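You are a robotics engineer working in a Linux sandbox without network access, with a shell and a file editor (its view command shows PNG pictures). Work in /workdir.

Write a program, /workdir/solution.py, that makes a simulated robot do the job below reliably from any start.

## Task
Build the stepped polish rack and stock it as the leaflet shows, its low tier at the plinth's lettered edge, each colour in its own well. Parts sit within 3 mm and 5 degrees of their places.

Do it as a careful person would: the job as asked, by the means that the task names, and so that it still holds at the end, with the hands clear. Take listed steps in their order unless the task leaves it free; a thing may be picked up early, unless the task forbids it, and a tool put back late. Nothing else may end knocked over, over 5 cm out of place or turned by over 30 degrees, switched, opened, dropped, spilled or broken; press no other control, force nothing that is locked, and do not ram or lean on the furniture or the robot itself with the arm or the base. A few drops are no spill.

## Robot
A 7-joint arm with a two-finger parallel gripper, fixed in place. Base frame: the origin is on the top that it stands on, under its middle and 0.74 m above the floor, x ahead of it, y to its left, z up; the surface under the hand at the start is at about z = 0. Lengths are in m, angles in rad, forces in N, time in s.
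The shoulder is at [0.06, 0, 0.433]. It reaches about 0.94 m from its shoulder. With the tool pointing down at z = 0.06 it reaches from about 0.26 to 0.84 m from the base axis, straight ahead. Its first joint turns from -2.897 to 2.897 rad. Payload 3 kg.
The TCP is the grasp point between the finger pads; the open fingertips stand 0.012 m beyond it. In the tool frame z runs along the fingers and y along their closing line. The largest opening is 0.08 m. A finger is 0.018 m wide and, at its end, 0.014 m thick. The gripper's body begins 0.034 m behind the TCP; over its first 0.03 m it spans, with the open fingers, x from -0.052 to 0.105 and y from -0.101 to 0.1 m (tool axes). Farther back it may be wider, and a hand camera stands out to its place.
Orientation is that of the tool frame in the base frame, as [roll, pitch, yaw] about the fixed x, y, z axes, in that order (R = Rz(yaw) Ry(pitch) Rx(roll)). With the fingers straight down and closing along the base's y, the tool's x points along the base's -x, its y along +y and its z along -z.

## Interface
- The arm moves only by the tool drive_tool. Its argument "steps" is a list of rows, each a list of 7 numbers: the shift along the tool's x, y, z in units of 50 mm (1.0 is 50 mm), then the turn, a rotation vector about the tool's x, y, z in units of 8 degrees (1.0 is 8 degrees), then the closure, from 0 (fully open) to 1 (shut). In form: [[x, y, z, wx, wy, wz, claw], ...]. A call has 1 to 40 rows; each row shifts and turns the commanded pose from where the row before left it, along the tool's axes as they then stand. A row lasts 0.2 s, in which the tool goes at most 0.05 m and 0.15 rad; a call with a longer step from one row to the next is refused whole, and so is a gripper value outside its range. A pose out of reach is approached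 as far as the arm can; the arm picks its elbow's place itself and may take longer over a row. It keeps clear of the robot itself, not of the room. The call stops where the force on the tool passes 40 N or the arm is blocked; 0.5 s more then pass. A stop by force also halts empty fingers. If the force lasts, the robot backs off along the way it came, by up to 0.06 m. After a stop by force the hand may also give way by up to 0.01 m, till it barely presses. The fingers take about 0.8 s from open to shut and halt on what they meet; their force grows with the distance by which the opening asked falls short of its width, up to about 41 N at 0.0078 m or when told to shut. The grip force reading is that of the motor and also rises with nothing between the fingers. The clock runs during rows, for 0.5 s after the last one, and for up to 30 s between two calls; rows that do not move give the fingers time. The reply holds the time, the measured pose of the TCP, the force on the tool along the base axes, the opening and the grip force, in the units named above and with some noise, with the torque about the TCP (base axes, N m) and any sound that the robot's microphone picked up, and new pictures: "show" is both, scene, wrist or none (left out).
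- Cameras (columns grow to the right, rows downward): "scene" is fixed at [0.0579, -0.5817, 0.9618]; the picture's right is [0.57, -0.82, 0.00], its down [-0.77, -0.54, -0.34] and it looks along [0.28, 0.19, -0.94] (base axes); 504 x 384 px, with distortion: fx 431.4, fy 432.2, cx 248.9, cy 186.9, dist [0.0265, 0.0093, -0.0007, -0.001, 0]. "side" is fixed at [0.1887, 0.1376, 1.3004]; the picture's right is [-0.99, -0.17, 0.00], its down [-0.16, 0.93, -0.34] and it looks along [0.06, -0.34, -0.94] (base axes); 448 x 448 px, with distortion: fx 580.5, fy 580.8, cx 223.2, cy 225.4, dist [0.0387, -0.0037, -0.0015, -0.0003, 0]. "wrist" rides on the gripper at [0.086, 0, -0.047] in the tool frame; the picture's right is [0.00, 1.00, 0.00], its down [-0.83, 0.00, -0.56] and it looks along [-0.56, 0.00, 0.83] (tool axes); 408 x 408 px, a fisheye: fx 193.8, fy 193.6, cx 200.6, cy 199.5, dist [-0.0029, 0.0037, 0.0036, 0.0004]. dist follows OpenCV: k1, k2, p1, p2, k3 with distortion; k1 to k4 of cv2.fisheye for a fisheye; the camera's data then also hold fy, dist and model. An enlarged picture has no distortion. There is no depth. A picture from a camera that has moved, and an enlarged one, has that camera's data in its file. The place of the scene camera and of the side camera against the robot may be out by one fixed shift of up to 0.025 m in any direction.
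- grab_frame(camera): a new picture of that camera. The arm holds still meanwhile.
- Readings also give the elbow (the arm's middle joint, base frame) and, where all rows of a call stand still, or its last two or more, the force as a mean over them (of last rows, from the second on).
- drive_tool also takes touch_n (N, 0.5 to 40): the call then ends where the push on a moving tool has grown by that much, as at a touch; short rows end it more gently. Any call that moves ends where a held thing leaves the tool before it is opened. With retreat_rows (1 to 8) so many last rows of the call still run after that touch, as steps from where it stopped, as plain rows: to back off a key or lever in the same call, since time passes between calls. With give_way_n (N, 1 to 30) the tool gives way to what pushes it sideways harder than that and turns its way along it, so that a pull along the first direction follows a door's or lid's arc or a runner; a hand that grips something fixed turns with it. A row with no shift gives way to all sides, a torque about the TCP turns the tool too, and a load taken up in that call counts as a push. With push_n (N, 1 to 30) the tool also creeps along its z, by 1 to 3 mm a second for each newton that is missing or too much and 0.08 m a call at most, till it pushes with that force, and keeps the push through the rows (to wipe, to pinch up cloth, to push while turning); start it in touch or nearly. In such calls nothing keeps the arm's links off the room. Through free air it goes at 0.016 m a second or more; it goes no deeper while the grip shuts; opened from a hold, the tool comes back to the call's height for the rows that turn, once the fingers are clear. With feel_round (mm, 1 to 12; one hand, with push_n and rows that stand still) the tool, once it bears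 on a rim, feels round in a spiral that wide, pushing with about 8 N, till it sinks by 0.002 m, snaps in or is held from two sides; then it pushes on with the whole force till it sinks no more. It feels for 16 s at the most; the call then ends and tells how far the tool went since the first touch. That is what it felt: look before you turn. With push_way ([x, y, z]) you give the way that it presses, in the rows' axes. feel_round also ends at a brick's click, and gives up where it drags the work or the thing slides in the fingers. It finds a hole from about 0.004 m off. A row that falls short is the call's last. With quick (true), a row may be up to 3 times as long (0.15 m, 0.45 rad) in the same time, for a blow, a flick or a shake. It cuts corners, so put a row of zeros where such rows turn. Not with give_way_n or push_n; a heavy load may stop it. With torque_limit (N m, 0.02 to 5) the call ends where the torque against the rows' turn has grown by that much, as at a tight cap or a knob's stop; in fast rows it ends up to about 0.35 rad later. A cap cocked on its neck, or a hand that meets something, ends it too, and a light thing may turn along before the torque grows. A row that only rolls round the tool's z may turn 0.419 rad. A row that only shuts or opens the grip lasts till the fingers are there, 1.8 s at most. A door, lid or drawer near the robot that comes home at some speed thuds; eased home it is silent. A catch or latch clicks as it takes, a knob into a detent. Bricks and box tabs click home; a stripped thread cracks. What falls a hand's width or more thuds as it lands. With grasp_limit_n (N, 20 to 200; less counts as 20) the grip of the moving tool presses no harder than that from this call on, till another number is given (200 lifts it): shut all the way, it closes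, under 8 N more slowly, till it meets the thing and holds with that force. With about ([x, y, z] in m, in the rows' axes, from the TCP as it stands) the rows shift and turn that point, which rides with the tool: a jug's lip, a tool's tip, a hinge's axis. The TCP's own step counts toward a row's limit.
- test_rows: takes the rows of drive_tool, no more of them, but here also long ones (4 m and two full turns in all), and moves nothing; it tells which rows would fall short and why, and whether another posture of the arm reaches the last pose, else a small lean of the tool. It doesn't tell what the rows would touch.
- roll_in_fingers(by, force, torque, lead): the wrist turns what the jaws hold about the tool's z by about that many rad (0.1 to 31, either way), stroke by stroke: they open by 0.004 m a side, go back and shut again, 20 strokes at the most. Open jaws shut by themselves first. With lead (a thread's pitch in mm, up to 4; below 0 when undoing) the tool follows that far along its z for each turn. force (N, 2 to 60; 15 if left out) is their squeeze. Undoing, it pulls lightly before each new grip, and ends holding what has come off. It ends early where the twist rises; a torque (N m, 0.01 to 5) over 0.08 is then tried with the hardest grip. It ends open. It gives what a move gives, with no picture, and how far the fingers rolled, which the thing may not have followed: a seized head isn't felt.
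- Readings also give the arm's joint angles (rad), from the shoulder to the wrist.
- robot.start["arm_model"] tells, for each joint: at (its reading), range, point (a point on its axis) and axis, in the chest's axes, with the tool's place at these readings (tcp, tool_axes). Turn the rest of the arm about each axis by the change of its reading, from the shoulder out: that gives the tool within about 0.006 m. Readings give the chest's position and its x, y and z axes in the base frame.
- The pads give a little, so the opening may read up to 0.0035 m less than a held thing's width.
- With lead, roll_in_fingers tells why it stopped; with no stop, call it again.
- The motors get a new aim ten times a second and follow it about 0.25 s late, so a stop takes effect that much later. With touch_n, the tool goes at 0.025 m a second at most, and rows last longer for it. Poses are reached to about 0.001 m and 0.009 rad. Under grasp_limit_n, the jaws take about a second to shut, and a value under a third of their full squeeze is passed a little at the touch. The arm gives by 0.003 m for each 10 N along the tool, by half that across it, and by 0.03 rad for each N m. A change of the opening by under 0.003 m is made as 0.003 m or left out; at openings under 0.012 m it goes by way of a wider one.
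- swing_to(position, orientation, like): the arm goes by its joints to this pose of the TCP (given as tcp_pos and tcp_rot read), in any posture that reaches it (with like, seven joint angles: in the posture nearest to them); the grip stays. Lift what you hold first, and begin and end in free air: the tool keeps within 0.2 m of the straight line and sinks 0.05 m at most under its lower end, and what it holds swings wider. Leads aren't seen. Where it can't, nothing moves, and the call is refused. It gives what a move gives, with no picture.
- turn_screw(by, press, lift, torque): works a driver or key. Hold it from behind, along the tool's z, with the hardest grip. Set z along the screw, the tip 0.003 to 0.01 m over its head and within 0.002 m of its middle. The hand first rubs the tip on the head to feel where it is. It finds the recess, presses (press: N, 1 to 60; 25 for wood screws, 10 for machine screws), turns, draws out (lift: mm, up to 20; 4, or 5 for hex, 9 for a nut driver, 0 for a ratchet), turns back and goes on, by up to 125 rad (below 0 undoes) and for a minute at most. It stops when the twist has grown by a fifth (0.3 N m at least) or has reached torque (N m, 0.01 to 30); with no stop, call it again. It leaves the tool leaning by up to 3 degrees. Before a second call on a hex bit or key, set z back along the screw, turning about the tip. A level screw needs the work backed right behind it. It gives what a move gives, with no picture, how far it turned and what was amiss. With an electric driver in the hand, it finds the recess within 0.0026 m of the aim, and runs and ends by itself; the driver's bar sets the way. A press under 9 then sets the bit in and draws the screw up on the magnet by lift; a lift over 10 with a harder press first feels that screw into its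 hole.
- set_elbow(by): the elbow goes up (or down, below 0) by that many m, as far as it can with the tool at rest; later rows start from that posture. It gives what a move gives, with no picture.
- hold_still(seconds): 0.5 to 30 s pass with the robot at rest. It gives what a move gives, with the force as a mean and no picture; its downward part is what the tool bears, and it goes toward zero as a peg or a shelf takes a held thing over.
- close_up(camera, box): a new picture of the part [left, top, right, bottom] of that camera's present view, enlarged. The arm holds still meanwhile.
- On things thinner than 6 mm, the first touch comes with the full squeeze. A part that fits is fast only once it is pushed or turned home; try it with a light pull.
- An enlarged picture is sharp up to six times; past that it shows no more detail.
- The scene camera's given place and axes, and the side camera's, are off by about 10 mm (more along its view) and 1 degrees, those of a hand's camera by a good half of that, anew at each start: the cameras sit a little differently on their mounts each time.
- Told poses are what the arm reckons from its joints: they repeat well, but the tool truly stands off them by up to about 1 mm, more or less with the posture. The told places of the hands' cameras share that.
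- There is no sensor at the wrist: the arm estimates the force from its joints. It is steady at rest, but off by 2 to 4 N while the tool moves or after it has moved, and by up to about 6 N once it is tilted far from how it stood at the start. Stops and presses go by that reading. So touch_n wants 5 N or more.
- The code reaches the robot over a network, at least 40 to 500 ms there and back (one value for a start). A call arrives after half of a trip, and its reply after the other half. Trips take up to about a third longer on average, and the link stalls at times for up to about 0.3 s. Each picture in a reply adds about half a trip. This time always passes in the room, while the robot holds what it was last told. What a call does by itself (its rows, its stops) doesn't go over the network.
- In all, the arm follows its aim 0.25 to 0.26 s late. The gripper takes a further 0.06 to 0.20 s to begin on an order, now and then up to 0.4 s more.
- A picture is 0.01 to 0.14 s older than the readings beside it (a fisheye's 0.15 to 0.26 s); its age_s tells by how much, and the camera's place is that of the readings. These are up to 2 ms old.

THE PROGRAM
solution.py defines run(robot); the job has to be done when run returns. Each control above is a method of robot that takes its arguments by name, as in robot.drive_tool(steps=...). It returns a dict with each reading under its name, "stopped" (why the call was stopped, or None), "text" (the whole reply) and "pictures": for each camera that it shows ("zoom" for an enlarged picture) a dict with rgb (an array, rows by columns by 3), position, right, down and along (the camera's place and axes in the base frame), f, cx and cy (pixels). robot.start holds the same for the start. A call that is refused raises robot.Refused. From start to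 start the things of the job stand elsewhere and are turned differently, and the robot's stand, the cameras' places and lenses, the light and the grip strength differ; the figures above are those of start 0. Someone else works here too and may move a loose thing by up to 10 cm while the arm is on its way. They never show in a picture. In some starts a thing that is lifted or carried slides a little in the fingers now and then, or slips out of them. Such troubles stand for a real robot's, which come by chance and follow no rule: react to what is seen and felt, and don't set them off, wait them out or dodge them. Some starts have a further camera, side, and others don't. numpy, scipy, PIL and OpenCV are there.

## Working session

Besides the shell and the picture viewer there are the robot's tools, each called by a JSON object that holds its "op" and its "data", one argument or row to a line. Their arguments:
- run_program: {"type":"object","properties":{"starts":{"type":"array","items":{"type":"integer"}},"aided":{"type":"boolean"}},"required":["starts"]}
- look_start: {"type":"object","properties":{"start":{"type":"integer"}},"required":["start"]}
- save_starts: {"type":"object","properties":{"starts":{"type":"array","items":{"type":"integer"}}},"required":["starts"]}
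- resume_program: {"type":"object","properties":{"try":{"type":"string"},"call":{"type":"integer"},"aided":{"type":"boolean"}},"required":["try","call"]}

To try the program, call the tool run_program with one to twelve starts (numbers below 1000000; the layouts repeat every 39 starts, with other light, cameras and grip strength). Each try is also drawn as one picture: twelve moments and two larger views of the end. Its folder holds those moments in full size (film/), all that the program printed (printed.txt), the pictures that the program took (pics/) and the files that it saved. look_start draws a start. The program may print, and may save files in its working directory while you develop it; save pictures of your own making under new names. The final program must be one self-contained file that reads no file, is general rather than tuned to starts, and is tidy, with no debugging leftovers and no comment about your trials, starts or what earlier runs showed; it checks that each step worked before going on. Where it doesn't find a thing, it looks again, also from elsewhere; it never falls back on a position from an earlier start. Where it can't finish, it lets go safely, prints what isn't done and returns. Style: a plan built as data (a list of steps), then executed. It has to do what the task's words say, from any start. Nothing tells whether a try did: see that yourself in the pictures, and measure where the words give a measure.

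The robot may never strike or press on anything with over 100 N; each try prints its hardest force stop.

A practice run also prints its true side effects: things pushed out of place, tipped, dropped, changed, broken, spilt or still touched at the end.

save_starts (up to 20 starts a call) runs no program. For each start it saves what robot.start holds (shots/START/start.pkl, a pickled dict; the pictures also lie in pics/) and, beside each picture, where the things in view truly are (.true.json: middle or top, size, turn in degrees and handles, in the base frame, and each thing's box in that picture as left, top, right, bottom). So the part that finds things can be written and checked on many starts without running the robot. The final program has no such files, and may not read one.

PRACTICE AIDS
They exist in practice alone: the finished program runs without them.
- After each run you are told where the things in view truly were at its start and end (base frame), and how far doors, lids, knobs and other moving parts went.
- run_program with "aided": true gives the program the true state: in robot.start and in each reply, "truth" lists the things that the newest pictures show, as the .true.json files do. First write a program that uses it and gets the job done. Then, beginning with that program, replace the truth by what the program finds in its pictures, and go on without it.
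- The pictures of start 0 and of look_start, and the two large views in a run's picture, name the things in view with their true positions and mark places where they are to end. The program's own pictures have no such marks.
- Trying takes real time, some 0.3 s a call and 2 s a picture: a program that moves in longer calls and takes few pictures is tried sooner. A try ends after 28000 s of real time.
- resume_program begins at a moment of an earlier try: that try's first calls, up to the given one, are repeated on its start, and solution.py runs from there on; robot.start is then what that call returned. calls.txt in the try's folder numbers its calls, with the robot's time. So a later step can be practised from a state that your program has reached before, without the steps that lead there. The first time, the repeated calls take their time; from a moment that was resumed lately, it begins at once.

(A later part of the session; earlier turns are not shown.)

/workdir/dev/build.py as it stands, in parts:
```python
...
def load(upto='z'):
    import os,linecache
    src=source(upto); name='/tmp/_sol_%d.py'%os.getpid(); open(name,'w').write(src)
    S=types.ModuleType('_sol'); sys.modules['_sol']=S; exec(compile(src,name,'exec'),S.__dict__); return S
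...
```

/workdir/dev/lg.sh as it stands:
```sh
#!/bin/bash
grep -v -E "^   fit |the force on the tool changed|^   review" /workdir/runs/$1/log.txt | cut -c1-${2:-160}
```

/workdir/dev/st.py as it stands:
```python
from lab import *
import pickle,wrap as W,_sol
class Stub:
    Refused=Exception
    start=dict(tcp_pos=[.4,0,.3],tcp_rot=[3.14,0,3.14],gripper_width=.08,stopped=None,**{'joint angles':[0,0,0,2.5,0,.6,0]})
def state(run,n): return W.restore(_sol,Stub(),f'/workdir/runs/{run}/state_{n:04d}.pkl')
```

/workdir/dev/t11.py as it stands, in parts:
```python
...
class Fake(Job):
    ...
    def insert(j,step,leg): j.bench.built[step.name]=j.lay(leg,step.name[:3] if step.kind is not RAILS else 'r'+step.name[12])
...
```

{"op": "run_program", "data": {
  "starts": [123,141,90,41,43,44],
  "aided": true
}}

```text
start 123: the program ran to its end; ended at 819 s after 586 calls; force stops 0; side effects: none; picture: runs/024_start123/film.png
truly, at the start (base frame, m): rack plinth middle [0.305, -0.004, 0.01], turned -94.0 degrees; stepped side middle [0.39, 0.255, 0.066], turned 175.0 degrees; stepped side middle [0.44, 0.25, 0.066], turned 175.0 degrees; rack tier middle [0.189, 0.273, 0.016], turned -95.0 degrees; guard rail middle [0.383, -0.272, 0.026], turned -88.0 degrees; gel polish middle [0.124, -0.25, 0.034], turned -135.0 degrees; gel polish middle [0.347, -0.329, 0.042], turned -39.0 degrees; gel polish middle [0.258, -0.227, 0.042], turned -160.0 degrees; rack tier middle [0.263, 0.266, 0.016], turned -95.0 degrees; guard rail middle [0.418, -0.271, 0.026], turned -88.0 degrees; gel polish middle [0.27, -0.342, 0.042], turned -88.0 degrees; gel polish middle [0.194, -0.25, 0.042], turned -134.0 degrees; gel polish middle [0.326, -0.274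, 0.042], turned -88.0 degrees; rack tier middle [0.336, 0.26, 0.016], turned -95.0 degrees; guard rail middle [0.453, -0.269, 0.026], turned -88.0 degrees; gel polish middle [0.255, -0.303, 0.042], turned 92.0 degrees
truly, at the end (base frame, m): rack plinth middle [0.343, -0.006, 0.01], turned -94.0 degrees; stepped side middle [0.338, -0.091, 0.065], turned -94.0 degrees; stepped side middle [0.35, 0.078, 0.065], turned -94.0 degrees; rack tier middle [0.394, -0.01, 0.118], turned -94.0 degrees; guard rail middle [0.278, -0.001, 0.063], turned 86.0 degrees; gel polish middle [0.302, 0.044, 0.079], turned -47.0 degrees; gel polish middle [0.299, -0.004, 0.079], turned 47.0 degrees; gel polish middle [0.295, -0.05, 0.079], turned 76.0 degrees; rack tier middle [0.344, -0.007, 0.084], turned -94.0 degrees; guard rail middle [0.329, -0.006, 0.098], turned -94.0 degrees; gel polish middle [0.352, 0.04, 0.114], turned -20.0 degrees; gel polish middle [0.349, -0.007, 0.114], turned -79.0 degrees; gel polish middle [0.346, -0.054, 0.114], turned -47.0 degrees; rack tier middle [0.294, -0.002, 0.049], turned -94.0 degrees; guard rail middle [0.378, -0.008, 0.133], turned 86.0 degrees; gel polish middle [0.402, 0.038, 0.149], turned -152.0 degrees
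The rack is built and stocked.

start 141: the program ran to its end; ended at 890 s after 584 calls; force stops 0; side effects: none; picture: runs/024_start141/film.png
truly, at the start (base frame, m): rack plinth middle [0.315, -0.015, 0.01], turned -90.0 degrees; stepped side middle [0.393, 0.246, 0.066], turned 172.0 degrees; stepped side middle [0.443, 0.239, 0.066], turned 172.0 degrees; rack tier middle [0.193, 0.275, 0.016], turned -98.0 degrees; guard rail middle [0.38, -0.28, 0.026], turned -90.0 degrees; gel polish middle [0.213, -0.267, 0.042], turned 76.0 degrees; gel polish middle [0.317, -0.364, 0.042], turned 125.0 degrees; gel polish middle [0.265, -0.214, 0.042], turned -90.0 degrees; rack tier middle [0.267, 0.264, 0.016], turned -98.0 degrees; guard rail middle [0.415, -0.28, 0.026], turned -90.0 degrees; gel polish middle [0.265, -0.346, 0.042], turned -90.0 degrees; gel polish middle [0.109, -0.237, 0.034], turned -126.0 degrees; gel polish middle [0.323, -0.28, 0.042], turned -90.0 degrees; rack tier middle [0.34, 0.254, 0.016], turned -98.0 degrees; guard rail middle [0.45, -0.28, 0.026], turned -90.0 degrees; gel polish middle [0.269, -0.272, 0.042], turned 36.0 degrees
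truly, at the end (base frame, m): rack plinth middle [0.352, -0.014, 0.01], turned -89.0 degrees; stepped side middle [0.352, 0.071, 0.065], turned -89.0 degrees; stepped side middle [0.354, -0.099, 0.065], turned -89.0 degrees; rack tier middle [0.402, -0.013, 0.118], turned -89.0 degrees; guard rail middle [0.288, -0.014, 0.063], turned 90.0 degrees; gel polish middle [0.307, 0.033, 0.079], turned 121.0 degrees; gel polish middle [0.308, -0.014, 0.079], turned -154.0 degrees; gel polish middle [0.309, -0.061, 0.079], turned -11.0 degrees; rack tier middle [0.353, -0.015, 0.084], turned -89.0 degrees; guard rail middle [0.337, -0.015, 0.098], turned -89.0 degrees; gel polish middle [0.356, 0.033, 0.114], turned -27.0 degrees; gel polish middle [0.356, -0.014, 0.114], turned -31.0 degrees; gel polish middle [0.357, -0.061, 0.114], turned -29.0 degrees; rack tier middle [0.303, -0.014, 0.049], turned -89.0 degrees; guard rail middle [0.386, -0.013, 0.133], turned 91.0 degrees; gel polish middle [0.405, 0.035, 0.149], turned 116.0 degrees
The rack is built and stocked.

start 90: the program ran to its end; ended at 7 s after 5 calls; force stops 0; side effects: none; picture: runs/024_start90/film.png
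truly, at the start (base frame, m): rack plinth middle [0.333, -0.359, 0.01], turned -90.0 degrees; stepped side middle [0.405, -0.09, 0.066], turned -180.0 degrees; stepped side middle [0.455, -0.09, 0.066], turned -180.0 degrees; rack tier middle [0.203, -0.09, 0.016], turned -90.0 degrees; guard rail middle [0.38, -0.63, 0.026], turned -90.0 degrees; gel polish middle [0.115, -0.589, 0.034], turned 164.0 degrees; gel polish middle [0.323, -0.696, 0.042], turned -90.0 degrees; gel polish middle [0.265, -0.564, 0.042], turned -90.0 degrees; rack tier middle [0.277, -0.09, 0.016], turned -90.0 degrees; guard rail middle [0.415, -0.63, 0.026], turned -90.0 degrees; gel polish middle [0.265, -0.696, 0.042], turned -90.0 degrees; gel polish middle [0.207, -0.564, 0.042], turned -90.0 degrees; gel polish middle [0.323, -0.63, 0.042], turned -90.0 degrees; rack tier middle [0.351, -0.09, 0.016], turned -90.0 degrees; guard rail middle [0.45, -0.63, 0.026], turned -90.0 degrees; gel polish middle [0.276, -0.619, 0.042], turned 16.0 degrees
truly, at the end (base frame, m): rack plinth middle [0.333, -0.359, 0.01], turned -90.0 degrees; stepped side middle [0.405, -0.09, 0.066], turned -180.0 degrees; stepped side middle [0.455, -0.09, 0.066], turned -180.0 degrees; rack tier middle [0.203, -0.09, 0.016], turned -90.0 degrees; guard rail middle [0.38, -0.63, 0.026], turned -90.0 degrees; gel polish middle [0.115, -0.589, 0.034], turned 164.0 degrees; gel polish middle [0.323, -0.696, 0.042], turned -90.0 degrees; gel polish middle [0.265, -0.564, 0.042], turned -90.0 degrees; rack tier middle [0.277, -0.09, 0.016], turned -90.0 degrees; guard rail middle [0.415, -0.63, 0.026], turned -90.0 degrees; gel polish middle [0.265, -0.696, 0.042], turned -90.0 degrees; gel polish middle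 [0.207, -0.564, 0.042], turned -90.0 degrees; gel polish middle [0.323, -0.63, 0.042], turned -90.0 degrees; rack tier middle [0.351, -0.09, 0.016], turned -90.0 degrees; guard rail middle [0.45, -0.63, 0.026], turned -90.0 degrees; gel polish middle [0.276, -0.619, 0.042], turned 16.0 degrees
left side: there is no clear way for the arm
left side: there is no clear way for the arm
left side: there is no clear way for the arm
left side: there is no clear way for the arm
left side: there is no clear way for the arm
left side: there is no clear way for the arm
left side: there is no clear way for the arm
left side: there is no clear way for the arm
left side: there is no clear way for the arm
left side: there is no clear way for the arm
left side: there is no clear way for the arm
left side: there is no clear way for the arm
Not done: left side, right side, low tier, middle tier, top tier, rail of the low tier, rail of the middle tier, rail of the top tier, red bottle, orange bottle, yellow bottle, green bottle, teal bottle, blue bottle, purple bottle, pink bottle, black bottle

start 41: the program ran to its end; ended at 1014 s after 631 calls; force stops 0; side effects: none; picture: runs/024_start41/film.png
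truly, at the start (base frame, m): rack plinth middle [0.326, -0.374, 0.01], turned -9.0 degrees; stepped side middle [0.392, -0.091, 0.066], turned -179.0 degrees; stepped side middle [0.442, -0.09, 0.066], turned -179.0 degrees; rack tier middle [0.19, -0.095, 0.016], turned -89.0 degrees; guard rail middle [0.38, -0.63, 0.026], turned -90.0 degrees; gel polish middle [0.091, -0.562, 0.034], turned -6.0 degrees; gel polish middle [0.323, -0.696, 0.042], turned -90.0 degrees; gel polish middle [0.232, -0.566, 0.042], turned -180.0 degrees; rack tier middle [0.264, -0.093, 0.016], turned -89.0 degrees; guard rail middle [0.415, -0.63, 0.026], turned -90.0 degrees; gel polish middle [0.265, -0.696, 0.042], turned -90.0 degrees; gel polish middle [0.152, -0.616, 0.034], turned 137.0 degrees; gel polish middle [0.323, -0.63, 0.042], turned -90.0 degrees; rack tier middle [0.338, -0.092, 0.016], turned -89.0 degrees; guard rail middle [0.45, -0.63, 0.026], turned -90.0 degrees; gel polish middle [0.265, -0.63, 0.042], turned -90.0 degrees
truly, at the end (base frame, m): rack plinth middle [0.326, -0.375, 0.01], turned -9.0 degrees; stepped side middle [0.243, -0.361, 0.065], turned -9.0 degrees; stepped side middle [0.41, -0.389, 0.065], turned -9.0 degrees; rack tier middle [0.335, -0.325, 0.118], turned -10.0 degrees; guard rail middle [0.323, -0.391, 0.098], turned 171.0 degrees; gel polish middle [0.273, -0.413, 0.079], turned 179.0 degrees; gel polish middle [0.319, -0.421, 0.079], turned -38.0 degrees; gel polish middle [0.366, -0.429, 0.079], turned -126.0 degrees; rack tier middle [0.318, -0.425, 0.049], turned -9.0 degrees; guard rail middle [0.315, -0.44, 0.063], turned 171.0 degrees; gel polish middle [0.281, -0.364, 0.114], turned -25.0 degrees; gel polish middle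 [0.327, -0.371, 0.114], turned 177.0 degrees; gel polish middle [0.373, -0.379, 0.114], turned -39.0 degrees; rack tier middle [0.326, -0.375, 0.084], turned -9.0 degrees; guard rail middle [0.332, -0.341, 0.133], turned -10.0 degrees; gel polish middle [0.289, -0.314, 0.149], turned -113.0 degrees
left side: the arm falls short (the arm was blocked; the commanded pose is now the measured one)
left side: the arm falls short (the arm was blocked (hand on something outside); the commanded pose is now the measured one)
left side: the arm falls short (the arm was blocked; the commanded pose is now the measured one)
left side: the arm falls short (the arm was blocked (hand on something outside); the commanded pose is now the measured one)
red bottle: the part does not sit right
The rack is built and stocked.

start 43: the program ran to its end; ended at 801 s after 609 calls; force stops 0; side effects: none; picture: runs/024_start43/film.png
truly, at the start (base frame, m): rack plinth middle [0.326, -0.209, 0.01], turned 75.0 degrees; stepped side middle [0.405, 0.06, 0.066], turned -180.0 degrees; stepped side middle [0.455, 0.06, 0.066], turned -180.0 degrees; rack tier middle [0.203, 0.06, 0.016], turned -90.0 degrees; guard rail middle [0.387, -0.491, 0.026], turned -91.0 degrees; gel polish middle [0.135, -0.465, 0.034], turned -38.0 degrees; gel polish middle [0.298, -0.556, 0.042], turned -4.0 degrees; gel polish middle [0.273, -0.423, 0.042], turned -91.0 degrees; rack tier middle [0.277, 0.06, 0.016], turned -90.0 degrees; guard rail middle [0.422, -0.491, 0.026], turned -91.0 degrees; gel polish middle [0.253, -0.561, 0.042], turned -14.0 degrees; gel polish middle [0.215, -0.422, 0.042], turned -91.0 degrees; gel polish middle [0.356, -0.498, 0.042], turned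 85.0 degrees; rack tier middle [0.351, 0.06, 0.016], turned -90.0 degrees; guard rail middle [0.457, -0.492, 0.026], turned -91.0 degrees; gel polish middle [0.231, -0.484, 0.042], turned -160.0 degrees
truly, at the end (base frame, m): rack plinth middle [0.326, -0.209, 0.01], turned 75.0 degrees; stepped side middle [0.304, -0.292, 0.065], turned 75.0 degrees; stepped side middle [0.347, -0.127, 0.065], turned 75.0 degrees; rack tier middle [0.277, -0.198, 0.118], turned 76.0 degrees; guard rail middle [0.292, -0.201, 0.133], turned 76.0 degrees; gel polish middle [0.358, -0.268, 0.079], turned 157.0 degrees; gel polish middle [0.369, -0.222, 0.079], turned 176.0 degrees; gel polish middle [0.382, -0.176, 0.079], turned -60.0 degrees; rack tier middle [0.374, -0.222, 0.049], turned 75.0 degrees; guard rail middle [0.389, -0.226, 0.063], turned -105.0 degrees; gel polish middle [0.308, -0.255, 0.114], turned -119.0 degrees; gel polish middle [0.32, -0.209, 0.114], turned 1.0 degrees; gel polish middle [0.332, -0.164, 0.114], turned 162.0 degrees; rack tier middle [0.325, -0.21, 0.084], turned 75.0 degrees; guard rail middle [0.341, -0.215, 0.098], turned -105.0 degrees; gel polish middle [0.261, -0.243, 0.149], turned -9.0 degrees
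top tier: the part slipped out of the fingers
The rack is built and stocked.

start 44: the program ran to its end; ended at 1887 s after 1588 calls; force stops 0; side effects: none; picture: runs/024_start44/film.png
truly, at the start (base frame, m): rack plinth middle [0.327, -0.317, 0.01], turned -144.0 degrees; stepped side middle [0.405, -0.04, 0.066], turned 180.0 degrees; stepped side middle [0.455, -0.04, 0.066], turned 180.0 degrees; rack tier middle [0.203, -0.04, 0.016], turned -90.0 degrees; guard rail middle [0.38, -0.58, 0.026], turned -90.0 degrees; gel polish middle [0.128, -0.544, 0.034], turned -88.0 degrees; gel polish middle [0.323, -0.646, 0.042], turned -90.0 degrees; gel polish middle [0.265, -0.514, 0.042], turned -90.0 degrees; rack tier middle [0.277, -0.04, 0.016], turned -90.0 degrees; guard rail middle [0.415, -0.58, 0.026], turned -90.0 degrees; gel polish middle [0.253, -0.658, 0.042], turned -135.0 degrees; gel polish middle [0.207, -0.514, 0.042], turned -90.0 degrees; gel polish middle [0.323, -0.58, 0.042], turned -90.0 degrees; rack tier middle [0.351, -0.04, 0.016], turned -90.0 degrees; guard rail middle [0.45, -0.58, 0.026], turned -90.0 degrees; gel polish middle [0.257, -0.585, 0.042], turned 158.0 degrees
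truly, at the end (base frame, m): rack plinth middle [0.341, -0.322, 0.01], turned -150.0 degrees; stepped side middle [0.415, -0.28, 0.065], turned -150.0 degrees; stepped side middle [0.268, -0.365, 0.065], turned -150.0 degrees; rack tier middle [0.365, -0.365, 0.119], turned -150.0 degrees; guard rail middle [0.308, -0.264, 0.063], turned -150.0 degrees; gel polish middle [0.128, -0.544, 0.034], turned -88.0 degrees; gel polish middle [0.323, -0.647, 0.042], turned -90.0 degrees; gel polish middle [0.265, -0.514, 0.042], turned -90.0 degrees; rack tier middle [0.34, -0.322, 0.084], turned -150.0 degrees; guard rail middle [0.404, -0.059, 0.04], turned 51.0 degrees; gel polish middle [0.253, -0.658, 0.042], turned -135.0 degrees; gel polish middle [0.207, -0.514, 0.042], turned -90.0 degrees; gel polish middle [0.323, -0.581, 0.042], turned -90.0 degrees; rack tier middle [0.316, -0.279, 0.049], turned -150.0 degrees; guard rail middle [0.357, -0.352, 0.133], turned 30.0 degrees; gel polish middle [0.257, -0.585, 0.042], turned 158.0 degrees
left side: the part does not go in
middle tier: the part is not where it was
top tier: the part slipped out of the fingers
top tier: the part slipped out of the fingers
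rail of the low tier: the part does not go in
rail of the low tier: the part does not go in
rail of the low tier: the part does not go in
rail of the low tier: the part does not go in
rail of the low tier: the part does not go in
rail of the low tier: the part slipped out of the fingers
rail of the middle tier: the part has shifted
rail of the middle tier: the part has shifted
rail of the middle tier: the arm falls short (out of reach)
rail of the middle tier: the arm falls short (out of reach)
the arm falls short (out of reach)
rail of the middle tier: the rack is not where it was
rail of the middle tier: the part is not where it was
rail of the top tier: the part does not go in
rail of the top tier: the part does not go in
rail of the top tier: the part does not go in
rail of the top tier: the part does not go in
rail of the top tier: the part does not go in
rail of the top tier: the part does not go in
rail of the low tier: the part is not to be seen
rail of the middle tier: the fingers did not close on the part
rail of the middle tier: the fingers did not close on the part
rail of the middle tier: the fingers did not close on the part
rail of the middle tier: the fingers did not close on the part
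rail of the middle tier: the fingers did not close on the part
rail of the middle tier: the fingers did not close on the part
rail of the top tier: the fingers did not close on the part
rail of the top tier: the fingers did not close on the part
rail of the middle tier: the fingers did not close on the part
rail of the middle tier: the fingers did not close on the part
rail of the middle tier: the fingers did not close on the part
rail of the middle tier: the fingers did not close on the part
rail of the middle tier: the fingers did not close on the part
rail of the middle tier: the fingers did not close on the part
Not done: rail of the middle tier, red bottle, orange bottle, yellow bottle, green bottle, teal bottle, blue bottle, purple bottle, pink bottle, black bottle
```

```bash
cd /workdir; head -30 runs/024_start90/log.txt | cut -c1-200; cat runs/024_start90/calls.txt | cut -c1-250; echo; dev/lg.sh 024_start41 200 | head -70
```

```text
STEP left side #0 t=0
   fit calibrate #5: plinth [  1.2 -11.7  -0.   -0.2  -0.   21.1] 0.99 mount [ 0.7   0.58 -4.83  1.17 -3.6  -0.08]
PRINT left side: there is no clear way for the arm
STEP left side #5 t=7
PRINT left side: there is no clear way for the arm
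STEP left side #5 t=7
PRINT left side: there is no clear way for the arm
STEP left side #5 t=7
PRINT left side: there is no clear way for the arm
STEP left side #5 t=7
PRINT left side: there is no clear way for the arm
STEP left side #5 t=7
PRINT left side: there is no clear way for the arm
STEP left side #5 t=7
PRINT left side: there is no clear way for the arm
STEP left side #5 t=7
PRINT left side: there is no clear way for the arm
STEP left side #5 t=7
PRINT left side: there is no clear way for the arm
STEP left side #5 t=7
PRINT left side: there is no clear way for the arm
STEP left side #5 t=7
PRINT left side: there is no clear way for the arm
STEP left side #5 t=7
PRINT left side: there is no clear way for the arm
PRINT Not done: left side, right side, low tier, middle tier, top tier, rail of the low tier, rail of the middle tier, rail of the top tier, red bottle, orange bottle, yellow bottle, green bottle, tea
goal errors (50, 90, 99 %) [[0.5749572876317539, 0.7931591203042487, 0.8323099359111134], [3.7875438957323144, 5.396845686914484, 5.9296952429293075]]
real 165 s, cpu 73, rss 458 MB, clock 7, calls 5
1 3.1 s swing_to
2 5.0 s swing_to
3 6.3 s drive_tool
4 7.4 s hold_still
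5 7.4 s grab_frame

STEP left side #0 t=0
   #8 swing ended off by [-0.49  0.6   0.88  0.56  0.54 -0.35 -0.4 ]
   #8 swing_to t=29 F=[-0.5, 0.8, -0.4] w=0.0799 the arm was blocked; the commanded pose is now the measured one at [0.3357, -0.0905, 0.4288] []
PRINT left side: the arm falls short (the arm was blocked; the commanded pose is now the measured one)
STEP left side #8 t=29
   #9 swing ended off by [-1.02  0.56  0.7   0.13  0.38 -0.24 -0.44]
   #9 swing_to t=30 F=[-0.1, 0.2, 0.3] w=0.0799 the arm was blocked (hand on something outside); the commanded pose is now the m at [0.3349, -0.0883, 0.4289] []
PRINT left side: the arm falls short (the arm was blocked (hand on something outside); the commanded pose is now the measured one)
STEP left side #9 t=30
   #10 swing ended off by [-0.79  0.41  0.64  0.05  0.37 -0.09 -0.32]
   #10 swing_to t=32 F=[1.0, -0.2, 0.5] w=0.0799 the arm was blocked; the commanded pose is now the measured one at [0.3471, -0.083, 0.4253] []
PRINT left side: the arm falls short (the arm was blocked; the commanded pose is now the measured one)
STEP left side #10 t=32
   #11 swing ended off by [-0.79  0.49  0.49  0.12  0.3  -0.25 -0.36]
   #11 swing_to t=34 F=[0.6, -0.8, -0.7] w=0.0799 the arm was blocked (hand on something outside); the commanded pose is now the m at [0.3483, -0.0799, 0.4248] []
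PRINT left side: the arm falls short (the arm was blocked (hand on something outside); the commanded pose is now the measured one)
STEP left side #11 t=34
lettering {-1: 0.975894852340667, 1: 7.167493491567338} 0.91275 missing []
  take #33 t=126 side  [391.9  -91.33  66.14] w 10 tool z [-0. -0. -1.] at [ 0. 34. 88.] cost 1.2 0.4 [-0.37  0.16  0.01  2.84 -0.01  0.14  1.2 ]
   confirm [-0.09  0.17  0.6 ] 0.85 
   took w 9.8 F 28.2
   grip slid [-0.13  0.   -1.3  -0.02  0.27 -0.3 ] w 9.7 sup 0.83
   rack share 0.85 of 622
   lowered: short 0.7 [-1.4, 0.8, 0.4]
   grip slid [ 0.31  0.   -2.24  0.07 -5.02 -0.3 ] w 9.8 sup 0.87
   is_in True 0.7 [-0.21  0.44  0.15] [ 0.1   0.52 -0.04]
   rack share 0.91 of 276
   seated? left side [ 0.03  0.26 -0.21  1.8  -1.37 -1.23] 0.80 192
STEP right side #64 t=202
  take #64 t=202 side  [441.26 -90.88  66.13] w 10 tool z [-0. -0. -1.] at [ 0. 34. 88.] cost 0.5 0.4 [-0.75  0.25  0.35  2.69 -0.39  0.23  1.52]
   confirm [0.09 0.71 0.48] 0.84 
   took w 9.7 F 28.1
   grip slid [  2.36  -0.    -3.7    0.04 -42.45  -0.81] w 9.7 sup 0.77
   rack share 0.88 of 700
   lowered: short -1.2 [-0.7, 2.3, -0.3]
   grip slid [ -0.81   0.     0.12   0.15 -21.1   -1.94] w 9.7 sup 0.86
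   is_in True -1.2 [-0.34 -0.95  0.9 ] [-0.39 -1.74  2.  ]
   #93 off goal by 1.3 mm 0.004 rad [ 1.   -0.62 -0.54] [-0.97  0.43  0.16  2.34 -0.07  0.4  -2.16]
   #94 off goal by 1.3 mm 0.005 rad [ 0.99 -0.72 -0.34] [-0.97  0.43  0.16  2.34 -0.07  0.4  -2.16]
   rack share 0.80 of 358
   seated? right side [-0.22  0.38  0.45 13.32  0.88  1.4 ] 0.78 192
STEP low tier #95 t=251
  take #95 t=251 tier  [264.57 -94.1   16.87] w 47 tool z [ 0.  0. -1.] at [ 0.  0. 13.] cost 2.4 0.5 [-0.88  0.47  0.14  2.73 -2.34  0.09 -3.14]
   #96 off goal by 1.3 mm 0.005 rad [ 1.   -0.72 -0.24] [-0.97  0.43  0.16  2.34 -0.07  0.4  -2.16]
   confirm [-1.16  0.47 -0.91] 0.96 
   took w 46.8 F 28.1
   #111 swing_to REFUSED it found no way there; nothing moved from [-0.707, 0.222, -0.11, 2.683, -1.735, -0.098, -2.808] to [-1.035, 0.361, 0.068, 2.403, -0.351, 0.229, -1.36]
   grip slid [-0.18 -0.   -0.44 -2.92  4.96  1.24] w 46.8 sup 0.94
   rack share 0.78 of 176
   lowered: short 0.4 [0.4, 2.3, 0.8]
   grip slid [-0.17 -0.   -0.44 -2.65  5.74  1.55] w 46.8 sup 0.91
   is_in True 0.4 [ 0.24 -0.14  0.68] [ 0.21 -0.25  0.9 ]
   #129 off goal by 1.2 mm 0.002 rad [ 0.82  0.79 -0.19] [-1.02  0.58 -0.    2.33  0.    0.23 -0.86]
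   #130 off goal by 1.2 mm 0.002 rad [0.6  0.72 0.81] [-1.02  0.53 -0.    2.35  0.    0.27 -0.86]
   rack share 0.73 of 273
   seated? low tier [ 0.25 -0.67  0.57 -7.16  0.52 -2.33] 0.98 358
STEP middle tier #132 t=306
  take #132 t=306 tier  [338.04 -92.74  17.32] w 47 tool z [-0.21  0.   -0.98] at [ 2.49  0.   14.61] cost 2.1 0.3 [-0.93  0.47  0.34  2.87 -0.35 -0.05  1.28]
   #133 off goal by 1.1 mm 0.002 rad [0.62 0.82 0.41] [-1.02  0.31 -0.01  2.4   0.    0.44 -0.86]
   confirm [-0.48  0.43 -1.24] 0.93 
   took w 46.8 F 27.7
   grip slid [-0.39  0.   -0.59  0.65  3.62  0.39] w 46.8 sup 0.91
   rack share 0.78 of 264
   lowered: short -0.1 [0.5, -0.8, 0.1]
   grip slid [-0.4  -0.   -0.56  0.35  4.73  1.17] w 46.8 sup 0.88
   is_in True -0.1 [-0.3  -0.1  -0.03] [-0.31 -0.1   0.21]
   #160 off goal by 1.0 mm 0.002 rad [0.95 0.03 0.41] [-0.91  0.54 -0.03  2.34 -0.33  0.43 -0.46]
   #162 off goal by 1.3 mm 0.002 rad [ 1.27 -0.33  0.18] [-0.92  0.45 -0.02  2.37 -0.31  0.49 -0.48]
   #163 off goal by 1.1 mm 0.002 rad [ 0.93 -0.48  0.2 ] [-0.92  0.39 -0.01  2.39 -0.29  0.53 -0.5 ]
   #164 off goal by 1.2 mm 0.002 rad [ 0.96 -0.49  0.52] [-0.92  0.39 -0.01  2.39 -0.29  0.53 -0.5 ]
```

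```bash
cd /workdir && cat dev/wrap.py; ls runs/024_start90 runs/024_start90/pics
```

```text
"""dev only: logging around the built program"""
import sys,time,traceback,pickle,os; sys.path.insert(0,'/workdir/dev')
import builtins,numpy as np,cv2,re
def pack(b): return (b.shape.name,b.colour,b.pose.copy())
def make(S,after=None,drops=None):
    log=open('log.txt','w')
    def say(*a): print(*a,file=log,flush=True)
    np.set_printoptions(precision=2,suppress=True,linewidth=220)
    def both(*a): say('PRINT',*a); print(*a)
    S.print=both; S.say=say
    CALLS=[]
    class R:
        def __init__(s,r): s._r=r; s.start=r.start; s.Refused=r.Refused; s.n=0; s.truth=None; s.clock=0; s.last=r.start
        def __getattr__(s,name):
            def call(**kw):
                s.n+=1
                try: r=getattr(s._r,name)(**kw)
                except s.Refused as e: s.n-=1; say('   #%d %s REFUSED %s from %s to %s'%(s.n,name,str(e)[:200],list(s.last['joint angles']),np.round(kw.get('like',[]),3).tolist())); raise
                if 'tcp_pos' in r: CALLS.append((s.n,name,{k:r[k] for k in ('clock','tcp_pos','tcp_rot','force','joint angles','gripper_width','stopped')}))
                if 'truth' in r: s.truth=r['truth']
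                s.clock=r.get('clock',s.clock)
                if 'tcp_pos' in r: s.last=r
                if name=='swing_to' and np.abs(np.array(r['joint angles'])-kw['like'])[[1,3,4,5,6]].max()>.12: say('   #%d swing ended off by'%s.n,np.array(r['joint angles'])-kw['like'])
                for p in r.get('pictures',{}).values(): p['n']=s.n
                snd=re.findall(r'(?im)^.*(?:sound|heard|click|thud).*$',r.get('text',''))
                if r.get('stopped') or snd: say('   #%d %s t=%.0f F=%s w=%s %s %s'%(s.n,name,s.clock,r.get('force'),r.get('gripper_width'),(r.get('stopped') or '')[:80]+' at %s'%r.get('tcp_pos'),snd))
                return r
            return call
    init=S.View.__init__
    def vinit(self,picture,*a,**k): init(self,picture,*a,**k); self.n=picture.get('n',0)
    S.View.__init__=vinit
    fit=S.fit; FITS=[]
    def lfit(freedoms,views,scene=(),reaches=(4,2.5,1.5,1,0.7),mount=None):
        who=sys._getframe(1).f_code.co_name
        before=[pack(b) for f in freedoms for b in f.bodies]
        fit(freedoms,views,scene,reaches,mount)
        if who in('settle','add_landmarks') or (who=='fitted' and reaches[-1]>1): return
        say('   fit %s #%d:'%(who,views[-1].n),' | '.join('%s %s %s'%(f.bodies[0].shape.name,np.round(f.moved*1000,1),' '.join('%.2f'%b.support for b in f.bodies)) for f in freedoms[:1 if mount else 9]),('mount %s'%(S.offset(np.eye(4),mount.pose)*1000)) if mount else '')
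        FITS.append(dict(who=who,views=[(v.n,v.pose,v.tool,v.screens,v.mount.pose) for v in views],before=before,after=[pack(b) for f in freedoms for b in f.bodies],scene=[pack(b) for b in scene]))
    S.fit=lfit
    def around(cls,name,f,post=None):
        if not hasattr(cls,name): return
        g=getattr(cls,name)
        def h(self,*a,**k):
            f and f(self,*a,**k); r=g(self,*a,**k); post and post(self,r,*a,**k); return r
        setattr(cls,name,h)
    def ontake(job,kind,tr):
        g=tr.grasp.pose; say('  take #%d t=%.0f'%(job.arm.robot.n,job.arm.robot.clock),tr.part.shape.name,tr.part.colour,tr.part.place*1000,'w %.0f'%(tr.grasp.width*1000),'tool z',g[:3,2],'at',g[:3,3]*1000,'cost %.1f %.1f'%(tr.take.cost,tr.put.cost),tr.take.joints)
    def onattempt(job,step):
        b=job.bench; say('STEP',step.name,'#%d t=%.0f'%(job.arm.robot.n,job.arm.robot.clock))
        pickle.dump(dict(loose=[pack(x)+(x.astray,) for x in b.loose],built={k:pack(x) for k,x in b.built.items()},white=b.white,ground=b.ground,mount=job.arm.mount.pose,vacated=[pack(x) for x in b.vacated],fixtures=[pack(x) for x in b.fixtures],goal=job.arm.goal,claw=job.arm.claw,last_seen={(k[0].name,k[1]):v for k,v in b.last_seen.items()}),open('state_%04d.pkl'%job.arm.robot.n,'wb'))
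    def aftergrip(job,r,*a,**k):
        first=getattr(job,'_g0',None)
        say('   grip slid',S.offset(first,job.grasp.pose)*1000,'w %.1f'%(job.arm.opening*1000),'sup %.2f'%job.bench.held.support)
    def ontook(job,r,kind,tr): job._g0=tr.grasp.pose.copy(); say('   took w %.1f F %s'%(job.arm.opening*1000,job.arm.robot.last.get('gripper_force')))
    around(S.Job,'take',ontake,ontook); around(S.Job,'attempt',onattempt); around(S.Job,'measure_grip',None,aftergrip)
    around(S.Job,'lower',None,lambda job,r,*a,**k:say('   lowered: short %.1f'%(r*1000),job.arm.robot.last.get('force')))
    note=S.Arm._note; SHORT=[]
    def lnote(arm,reply,goal):
        try: return note(arm,reply,goal)
        finally:
            if goal is not None and not arm.stopped:
                g=S.gap(arm.pose,goal); SHORT.append(g)
                if g[0]>.001 or g[1]>.01: say('   #%d off goal by %.1f mm %.3f rad'%(arm.robot.n,g[0]*1000,g[1]),S.offset(goal,arm.pose)[:3]*1000,arm.joints)
    S.Arm._note=lnote
    def truth_of(job,step):
        name={'side':'stepped side','tier':'rack tier','rail':'guard rail','bottle':'gel polish'}[step.kind.shape.name]
        T=job.arm.robot.truth; T=T['things'] if isinstance(T,dict) else T
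        known=[b for b in job.bench.bodies if b.shape is step.kind.shape]
        for t in T or []:
            if t['name']==name:
                d=min([np.linalg.norm(b.place-t['centre']) for b in known]+[1])
                if d>.004 or t['tilt']>3: say('   TRUTH',name,np.array(t['centre'])*1000,'yaw',t['yaw'],'tilt',t['tilt'],t['foot_top_z'],'nearest known %.0f mm'%(d*1000))
    search=S.Job.search
    def lsearch(job,step):
        try: search(job,step)
        finally: truth_of(job,step)
    S.Job.search=lsearch
    around(S.Job,'straighten',lambda job,r:say('   STRAIGHTEN'))
    if drops:
        rng=np.random.default_rng(int(time.time()*1000)%2**31+os.getpid()); insert=S.Job.insert; seen=set()
        def dropping(job,step,leg):
            if step.name not in seen and rng.random()<drops.get(step.name,drops[step.kind.shape.name]):
                seen.add(step.name); arm=job.arm; u=rng.uniform(-.15,1.25); end=S.along(leg.way,leg.pose@job.grasp.pose)[-1]
                if u>1: job.travel(end,leg.joints)
                elif u>0:
                    here,stops,there=S.passage(job.bench.room(),job.solids(),arm.goal,arm.joints,end,leg.joints)
                    arm.move(here); arm.swing(arm.joints+u*(stops[0]-arm.joints))
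                say('INJECT drop of',step.name,'u %.2f'%u,arm.pose[:3,3]*1000,'#%d'%arm.robot.n)
                v=rng.normal(0,.25,2) if 0<u<1 else np.zeros(2); o=1-(job.grasp.width+.008)/.08
                arm.robot.drive_tool(steps=[[v[0],v[1],0,0,0,0,o]]*2+[[-v[0],-v[1],0,0,0,0,o]]*2)
                arm._note(arm.robot.drive_tool(steps=[[0]*6+[1]]),None)
            seen.add(step.name)
            return insert(job,step,leg)
        S.Job.insert=dropping
    def run(robot):
        t=time.time(); r=R(robot)
        try: (after or S.run)(r)
        except BaseException: say(traceback.format_exc()); print('EXC',traceback.format_exc()[-200:])
        pickle.dump(FITS,open('fits.pkl','wb'))
        import resource; say('goal errors (50, 90, 99 %)',np.percentile(np.array(SHORT or [(0,0)])*1000,[50,90,99],axis=0).T.tolist()); pickle.dump(CALLS,open('calls.pkl','wb')); say('real %.0f s, cpu %.0f, rss %.0f MB, clock %.0f, calls %d'%(time.time()-t,time.process_time(),resource.getrusage(0).ru_maxrss/1e3,r.clock,r.n))
    return run,say
def load():
    import build,types
    S=types.ModuleType('_sol'); sys.modules['_sol']=S
    src=build.source(); open('program.py','w').write(src); exec(compile(src,'program.py','exec'),S.__dict__); return S
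def restore(S,robot,path):
    """a Job in the state saved at the beginning of an attempt"""
    d=pickle.load(open(path,'rb')); SH={s.name:s for s in (S.PLINTH,S.SIDE,S.TIER,S.RAIL,S.BOTTLE,S.LEAFLET,S.SIDE.holder,S.RAIL.holder)}; SH['holder']=S.SIDE.holder
    B=lambda t:S.Body(SH[t[0]],t[2],t[1],astray=len(t)>3 and t[3])
    job=S.Job(robot); b=job.bench
    b.loose=[B(t) for t in d['loose']]; b.built={k:B(t) for k,t in d['built'].items()}; b.vacated=[B(t) for t in d['vacated']]; b.fixtures=[B(t) for t in d['fixtures']]
    b.white,b.ground=d['white'],d['ground']; b.last_seen={(SH[k[0]],k[1]):v for k,v in d['last_seen'].items()}
    job.arm.mount.pose,job.arm.goal,job.arm.claw=d['mount'],d['goal'],d['claw']
    return job
runs/024_start90:
calls.pkl
calls.txt
film
film.png
fits.pkl
log.txt
pics
printed.txt
program.py
solution.py
state_0000.pkl
state_0005.pkl

runs/024_start90/pics:
000_scene.json
000_scene.png
000_side.json
000_side.png
000_wrist.json
000_wrist.png
006_wrist.json
006_wrist.png
```

```bash
cd /workdir && python3 - <<'E'
import pickle,numpy as np,sys
sys.path.insert(0,'dev')
np.set_printoptions(precision=3,suppress=True,linewidth=200)
for r in ('024_start90','024_start41'):
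    C=pickle.load(open(f'runs/{r}/calls.pkl','rb'))
    for c in C[:13]: print(c[0],c[1],c[2]['tcp_pos'],c[2]['tcp_rot'],c[2]['joint angles'])
    d=pickle.load(open(f'runs/{r}/state_000%d.pkl'%(5 if r[-2:]=='90' else 8),'rb'))
    for b in d['loose']: print(b[0],b[1],b[2][:3,3],np.degrees(np.arctan2(b[2][1,0],b[2][0,0])))
    print(d['ground'])
E
python3 - <<'E'
import cv2,numpy as np,glob
a=[cv2.imread(p) for p in ['/workdir/runs/024_start90/pics/006_wrist.png','/workdir/runs/024_start90/pics/000_scene.png']+sorted(glob.glob('/workdir/runs/024_start41/pics/0*_wrist.png'))[1:2]+['/workdir/runs/024_start41/pics/000_scene.png']]
a=[cv2.resize(x,(640,int(640*x.shape[0]/x.shape[1]))) for x in a]
a=[np.vstack([x,np.zeros((640-x.shape[0],640,3),np.uint8)]) for x in a]
cv2.imwrite('/workdir/view/a.png',np.vstack([np.hstack(a[:2]),np.hstack(a[2:])]))
E
```

```text
1 swing_to [0.1972, -0.0886, 0.1756] [2.213, -0.737, -2.55] [-0.522, 0.286, -0.019, 2.698, -0.023, 1.267, -0.733]
2 swing_to [0.3905, 0.0006, 0.3703] [-3.14, -0.345, -3.138] [0.003, -0.377, -0.002, 2.587, -0.002, 1.279, 0.002]
3 drive_tool [0.3899, -0.0002, 0.3204] [3.14, -0.349, -3.138] [0.002, -0.29, -0.003, 2.649, -0.002, 1.131, -0.003]
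4 hold_still [0.3898, -0.0002, 0.32] [3.14, -0.348, -3.138] [0.002, -0.29, -0.003, 2.651, -0.002, 1.127, -0.003]
plinth  [ 0.334 -0.359 -0.   ] -90.05921554258443
tier  [ 0.279 -0.09   0.009] -90.14580203515898
tier  [ 0.353 -0.09   0.009] -90.05670701159772
tier  [ 0.205 -0.09   0.008] -90.2324225328148
leaflet  [ 0.673 -0.478  0.   ] 140.48562395157612
side  [ 0.407 -0.09   0.008] 179.81351646388856
side  [ 0.456 -0.091  0.008] 179.8560322298036
rail  [ 0.324 -0.249  0.008] -0.45675624523629016
bottle black [ 0.431 -0.04   0.014] 5.1221772452852585
[array([0.39, 0.  , 0.  ]), array([-0.024, -0.554,  0.335]), array([ 0.334, -0.359,  0.009]), array([ 0.279, -0.09 ,  0.016]), array([ 0.353, -0.09 ,  0.016]), array([ 0.205, -0.09 ,  0.016]), array([ 0.334, -0.359,  0.009]), array([ 0.334, -0.359,  0.009]), array([ 0.334, -0.359,  0.009]), array([ 0.334, -0.359,  0.009]), array([ 0.334, -0.359,  0.009]), array([ 0.334, -0.359,  0.009]), array([ 0.334, -0.359,  0.009]), array([ 0.334, -0.359,  0.009]), array([ 0.334, -0.359,  0.009]), array([ 0.334, -0.359,  0.009]), array([ 0.334, -0.359,  0.009])]
1 drive_tool [-0.0067, -0.3818, 0.3681] [3.141, 0.0, 3.141] [-1.724, -0.407, -0.021, 2.667, -0.01, 0.88, -1.737]
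2 swing_to [0.0771, -0.2302, 0.2898] [2.857, -0.333, 2.933] [-1.447, -0.525, 0.087, 2.95, -0.152, 1.117, -1.028]
3 swing_to [0.3898, -0.0002, 0.37] [-3.136, -0.351, 3.14] [-0.003, -0.375, 0.007, 2.585, -0.002, 1.283, 0.003]
4 drive_tool [0.3902, -0.0, 0.3198] [-3.138, -0.352, 3.14] [-0.005, -0.286, 0.007, 2.646, 0.0, 1.133, 0.003]
5 hold_still [0.3902, -0.0, 0.3201] [-3.138, -0.351, 3.14] [-0.005, -0.288, 0.007, 2.648, 0.0, 1.133, 0.003]
7 swing_to [0.2804, -0.0254, 0.333] [-2.828, -0.522, 2.997] [0.192, -0.527, -0.134, 2.826, -0.257, 1.424, 0.272]
8 swing_to [0.3357, -0.0905, 0.4288] [-2.894, -0.265, 2.838] [0.363, -0.712, -0.468, 2.621, -0.442, 1.536, 0.415]
9 swing_to [0.3349, -0.0883, 0.4289] [-2.895, -0.267, 2.85] [0.407, -0.73, -0.497, 2.621, -0.457, 1.55, 0.429]
10 swing_to [0.3471, -0.083, 0.4253] [-2.955, -0.241, 2.901] [0.613, -0.808, -0.672, 2.611, -0.538, 1.559, 0.501]
11 swing_to [0.3483, -0.0799, 0.4248] [-2.964, -0.237, 2.909] [0.658, -0.834, -0.7, 2.609, -0.555, 1.569, 0.524]
12 swing_to [0.3896, 0.0002, 0.3203] [-3.136, -0.347, 3.138] [1.37, -1.121, -1.299, 2.571, -0.859, 1.581, 0.78]
13 hold_still [0.3896, 0.0001, 0.3202] [3.138, -0.351, -3.141] [1.37, -1.124, -1.302, 2.569, -0.853, 1.581, 0.775]
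15 swing_to [0.3312, -0.377, 0.3448] [-3.141, -0.352, 2.194] [0.827, -1.134, -1.456, 2.1, -0.902, 1.71, 0.733]
plinth  [ 0.329 -0.378 -0.   ] 170.54667827170312
tier  [ 0.268 -0.098  0.008] -89.49610612565736
tier  [ 0.341 -0.097  0.009] -89.17259018727988
tier  [ 0.196 -0.098  0.008] -89.48319965960151
leaflet  [ 0.668 -0.46  -0.   ] 141.2971650906896
side  [ 0.396 -0.098  0.   ] -179.7816036544675
side  [ 0.447 -0.099  0.   ] -179.534210621436
rail  [ 0.317 -0.273  0.008] -10.195695199487426
bottle black [ 0.38  -0.077  0.022] -178.7024886898065
[array([0.39, 0.  , 0.  ]), array([-0.007, -0.382,  0.318]), array([ 0.329, -0.378,  0.009]), array([ 0.268, -0.098,  0.015]), array([ 0.341, -0.097,  0.016]), array([ 0.196, -0.098,  0.015]), array([ 0.329, -0.378,  0.009])]
```

View /workdir/view/a.png

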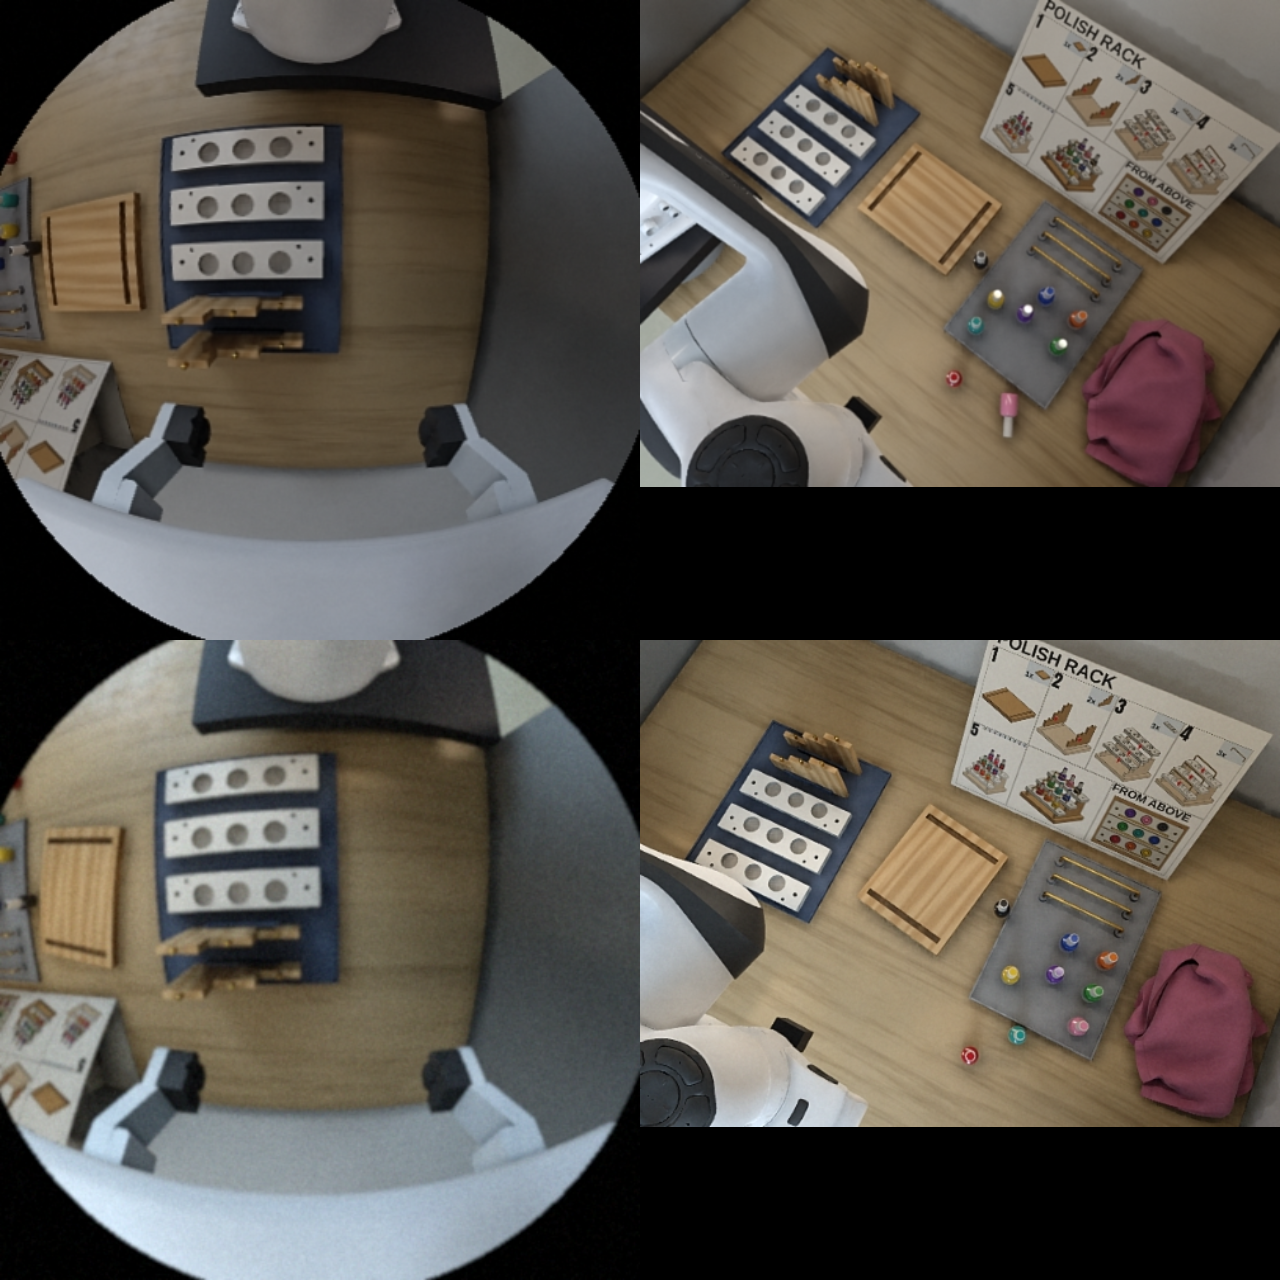

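```bash
cd /workdir && cat dev/t55.py; cat dev/show.py | head -50; ls runs | tail -40
```

```text
"""t55.py RUN SHAPE : the discovery of the first survey, again"""
from show import *
import st
run=sys.argv[1]; sh=SH[sys.argv[2]]
F=[f for f in fits(run) if f['who']=='calibrate'][-1]; V=restore(run,F)
n=sorted(int(f[-8:-4]) for f in glob.glob(f'/workdir/runs/{run}/state_*'))[1]
B=st.state(run,n).bench; pl=B.built['plinth']; B.built={}; B.loose=[b for b in B.loose if b.shape in (TIER,)]+[pl]
print([(v.n,np.round(v.pose[:3,3]*1000)) for v in V])
C=Chart(wide(V),pl.place,.62,B.white)
for pose,score in C.sweep(sh,np.eye(4),'',6):
    b=B.settle(sh,'',pose,V); print('%.2f'%score,pose[:3,3]*1000,'%.0f'%(yaw_of(pose)/DEG),b.place*1000,'%.2f %.0f'%(b.support,b.evidence))
mont([cv2.resize(v.rgb[:,:,::-1],None,fx=2,fy=2) for v in wide(V)],'/workdir/view/a.png',3,.67)
"""show.py run callnumber[:which] ... : overlay of the last fit that ended with that call"""
from lab import *
import pickle
SH={s.name:s for s in (PLINTH,SIDE,TIER,RAIL,BOTTLE,LEAFLET,SIDE.holder,RAIL.holder)}
def bodies(l): return [Body(SH[n],p.copy(),c) for n,c,p in l]
_cache={}
def pics(run):
    """call number -> picture file"""
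    if run not in _cache:
        fs=[f for f in sorted(glob.glob(f'/workdir/runs/{run}/pics/*.png'),key=lambda f:int(f.split('/')[-1].split('_')[0])) if not f.split('/')[-1].startswith('000_')]
        calls=[l.split() for l in open(f'/workdir/runs/{run}/calls.txt')]
        ns=[int(c[0]) for c in calls if c[3] in('grab_frame','close_up')]
        ns=ns[len(ns)-len(fs):]; first=int(os.environ.get('FIRST',0))
        _cache[run]={n-first:f for n,f in zip(ns,fs)}
    return _cache[run]
def restore(run,F):
    V=[]
    for n,pose,tool,hnd,mp in F['views']:
        v=View(loadpic(pics(run)[n]),.08,Body(None,mp.copy())); v.sag=inverse(v.told)@pose@inverse(mp); v.screens=hnd; v.n=n; V.append(v)
    return V
def fits(run): return pickle.load(open(f'/workdir/runs/{run}/fits.pkl','rb'))
if __name__=='__main__':
    run=sys.argv[1]; ims=[]
    for a in sys.argv[3:]:
        if a[0]=='p':
            ims.append(cv2.resize(cv2.imread(pics(run)[int(a[1:])]),None,fx=2,fy=2,interpolation=cv2.INTER_CUBIC)); continue
        n,_,who=a.partition(':')
        F=[f for f in fits(run) if f['views'][-1][0]==int(n) and f['who'].startswith(who)][-1]
        B=bodies(F['after']); 
        for v in restore(run,F)[-int(os.environ.get("LAST",4)):]: ims.append(draw(v,B,bodies(F['scene'])))
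    mont(ims,'/workdir/view/a.png',int(sys.argv[2]),min(1,1650/816/int(sys.argv[2])))
008_start9
009_start0
010_start0
011_start0
012_start0
013_start0
014_start0
015_start0
016_start10
016_start29
016_start6
017_start10
018_start21
019_start6
020_start1
020_start21
020_start24
020_start3
020_start45
020_start9
021_start24
021_start63
022_start1
022_start14
022_start17
022_start24
022_start35
022_start6
023_start102
023_start51
023_start66
023_start68
023_start74
023_start84
024_start123
024_start141
024_start41
024_start43
024_start44
024_start90
```

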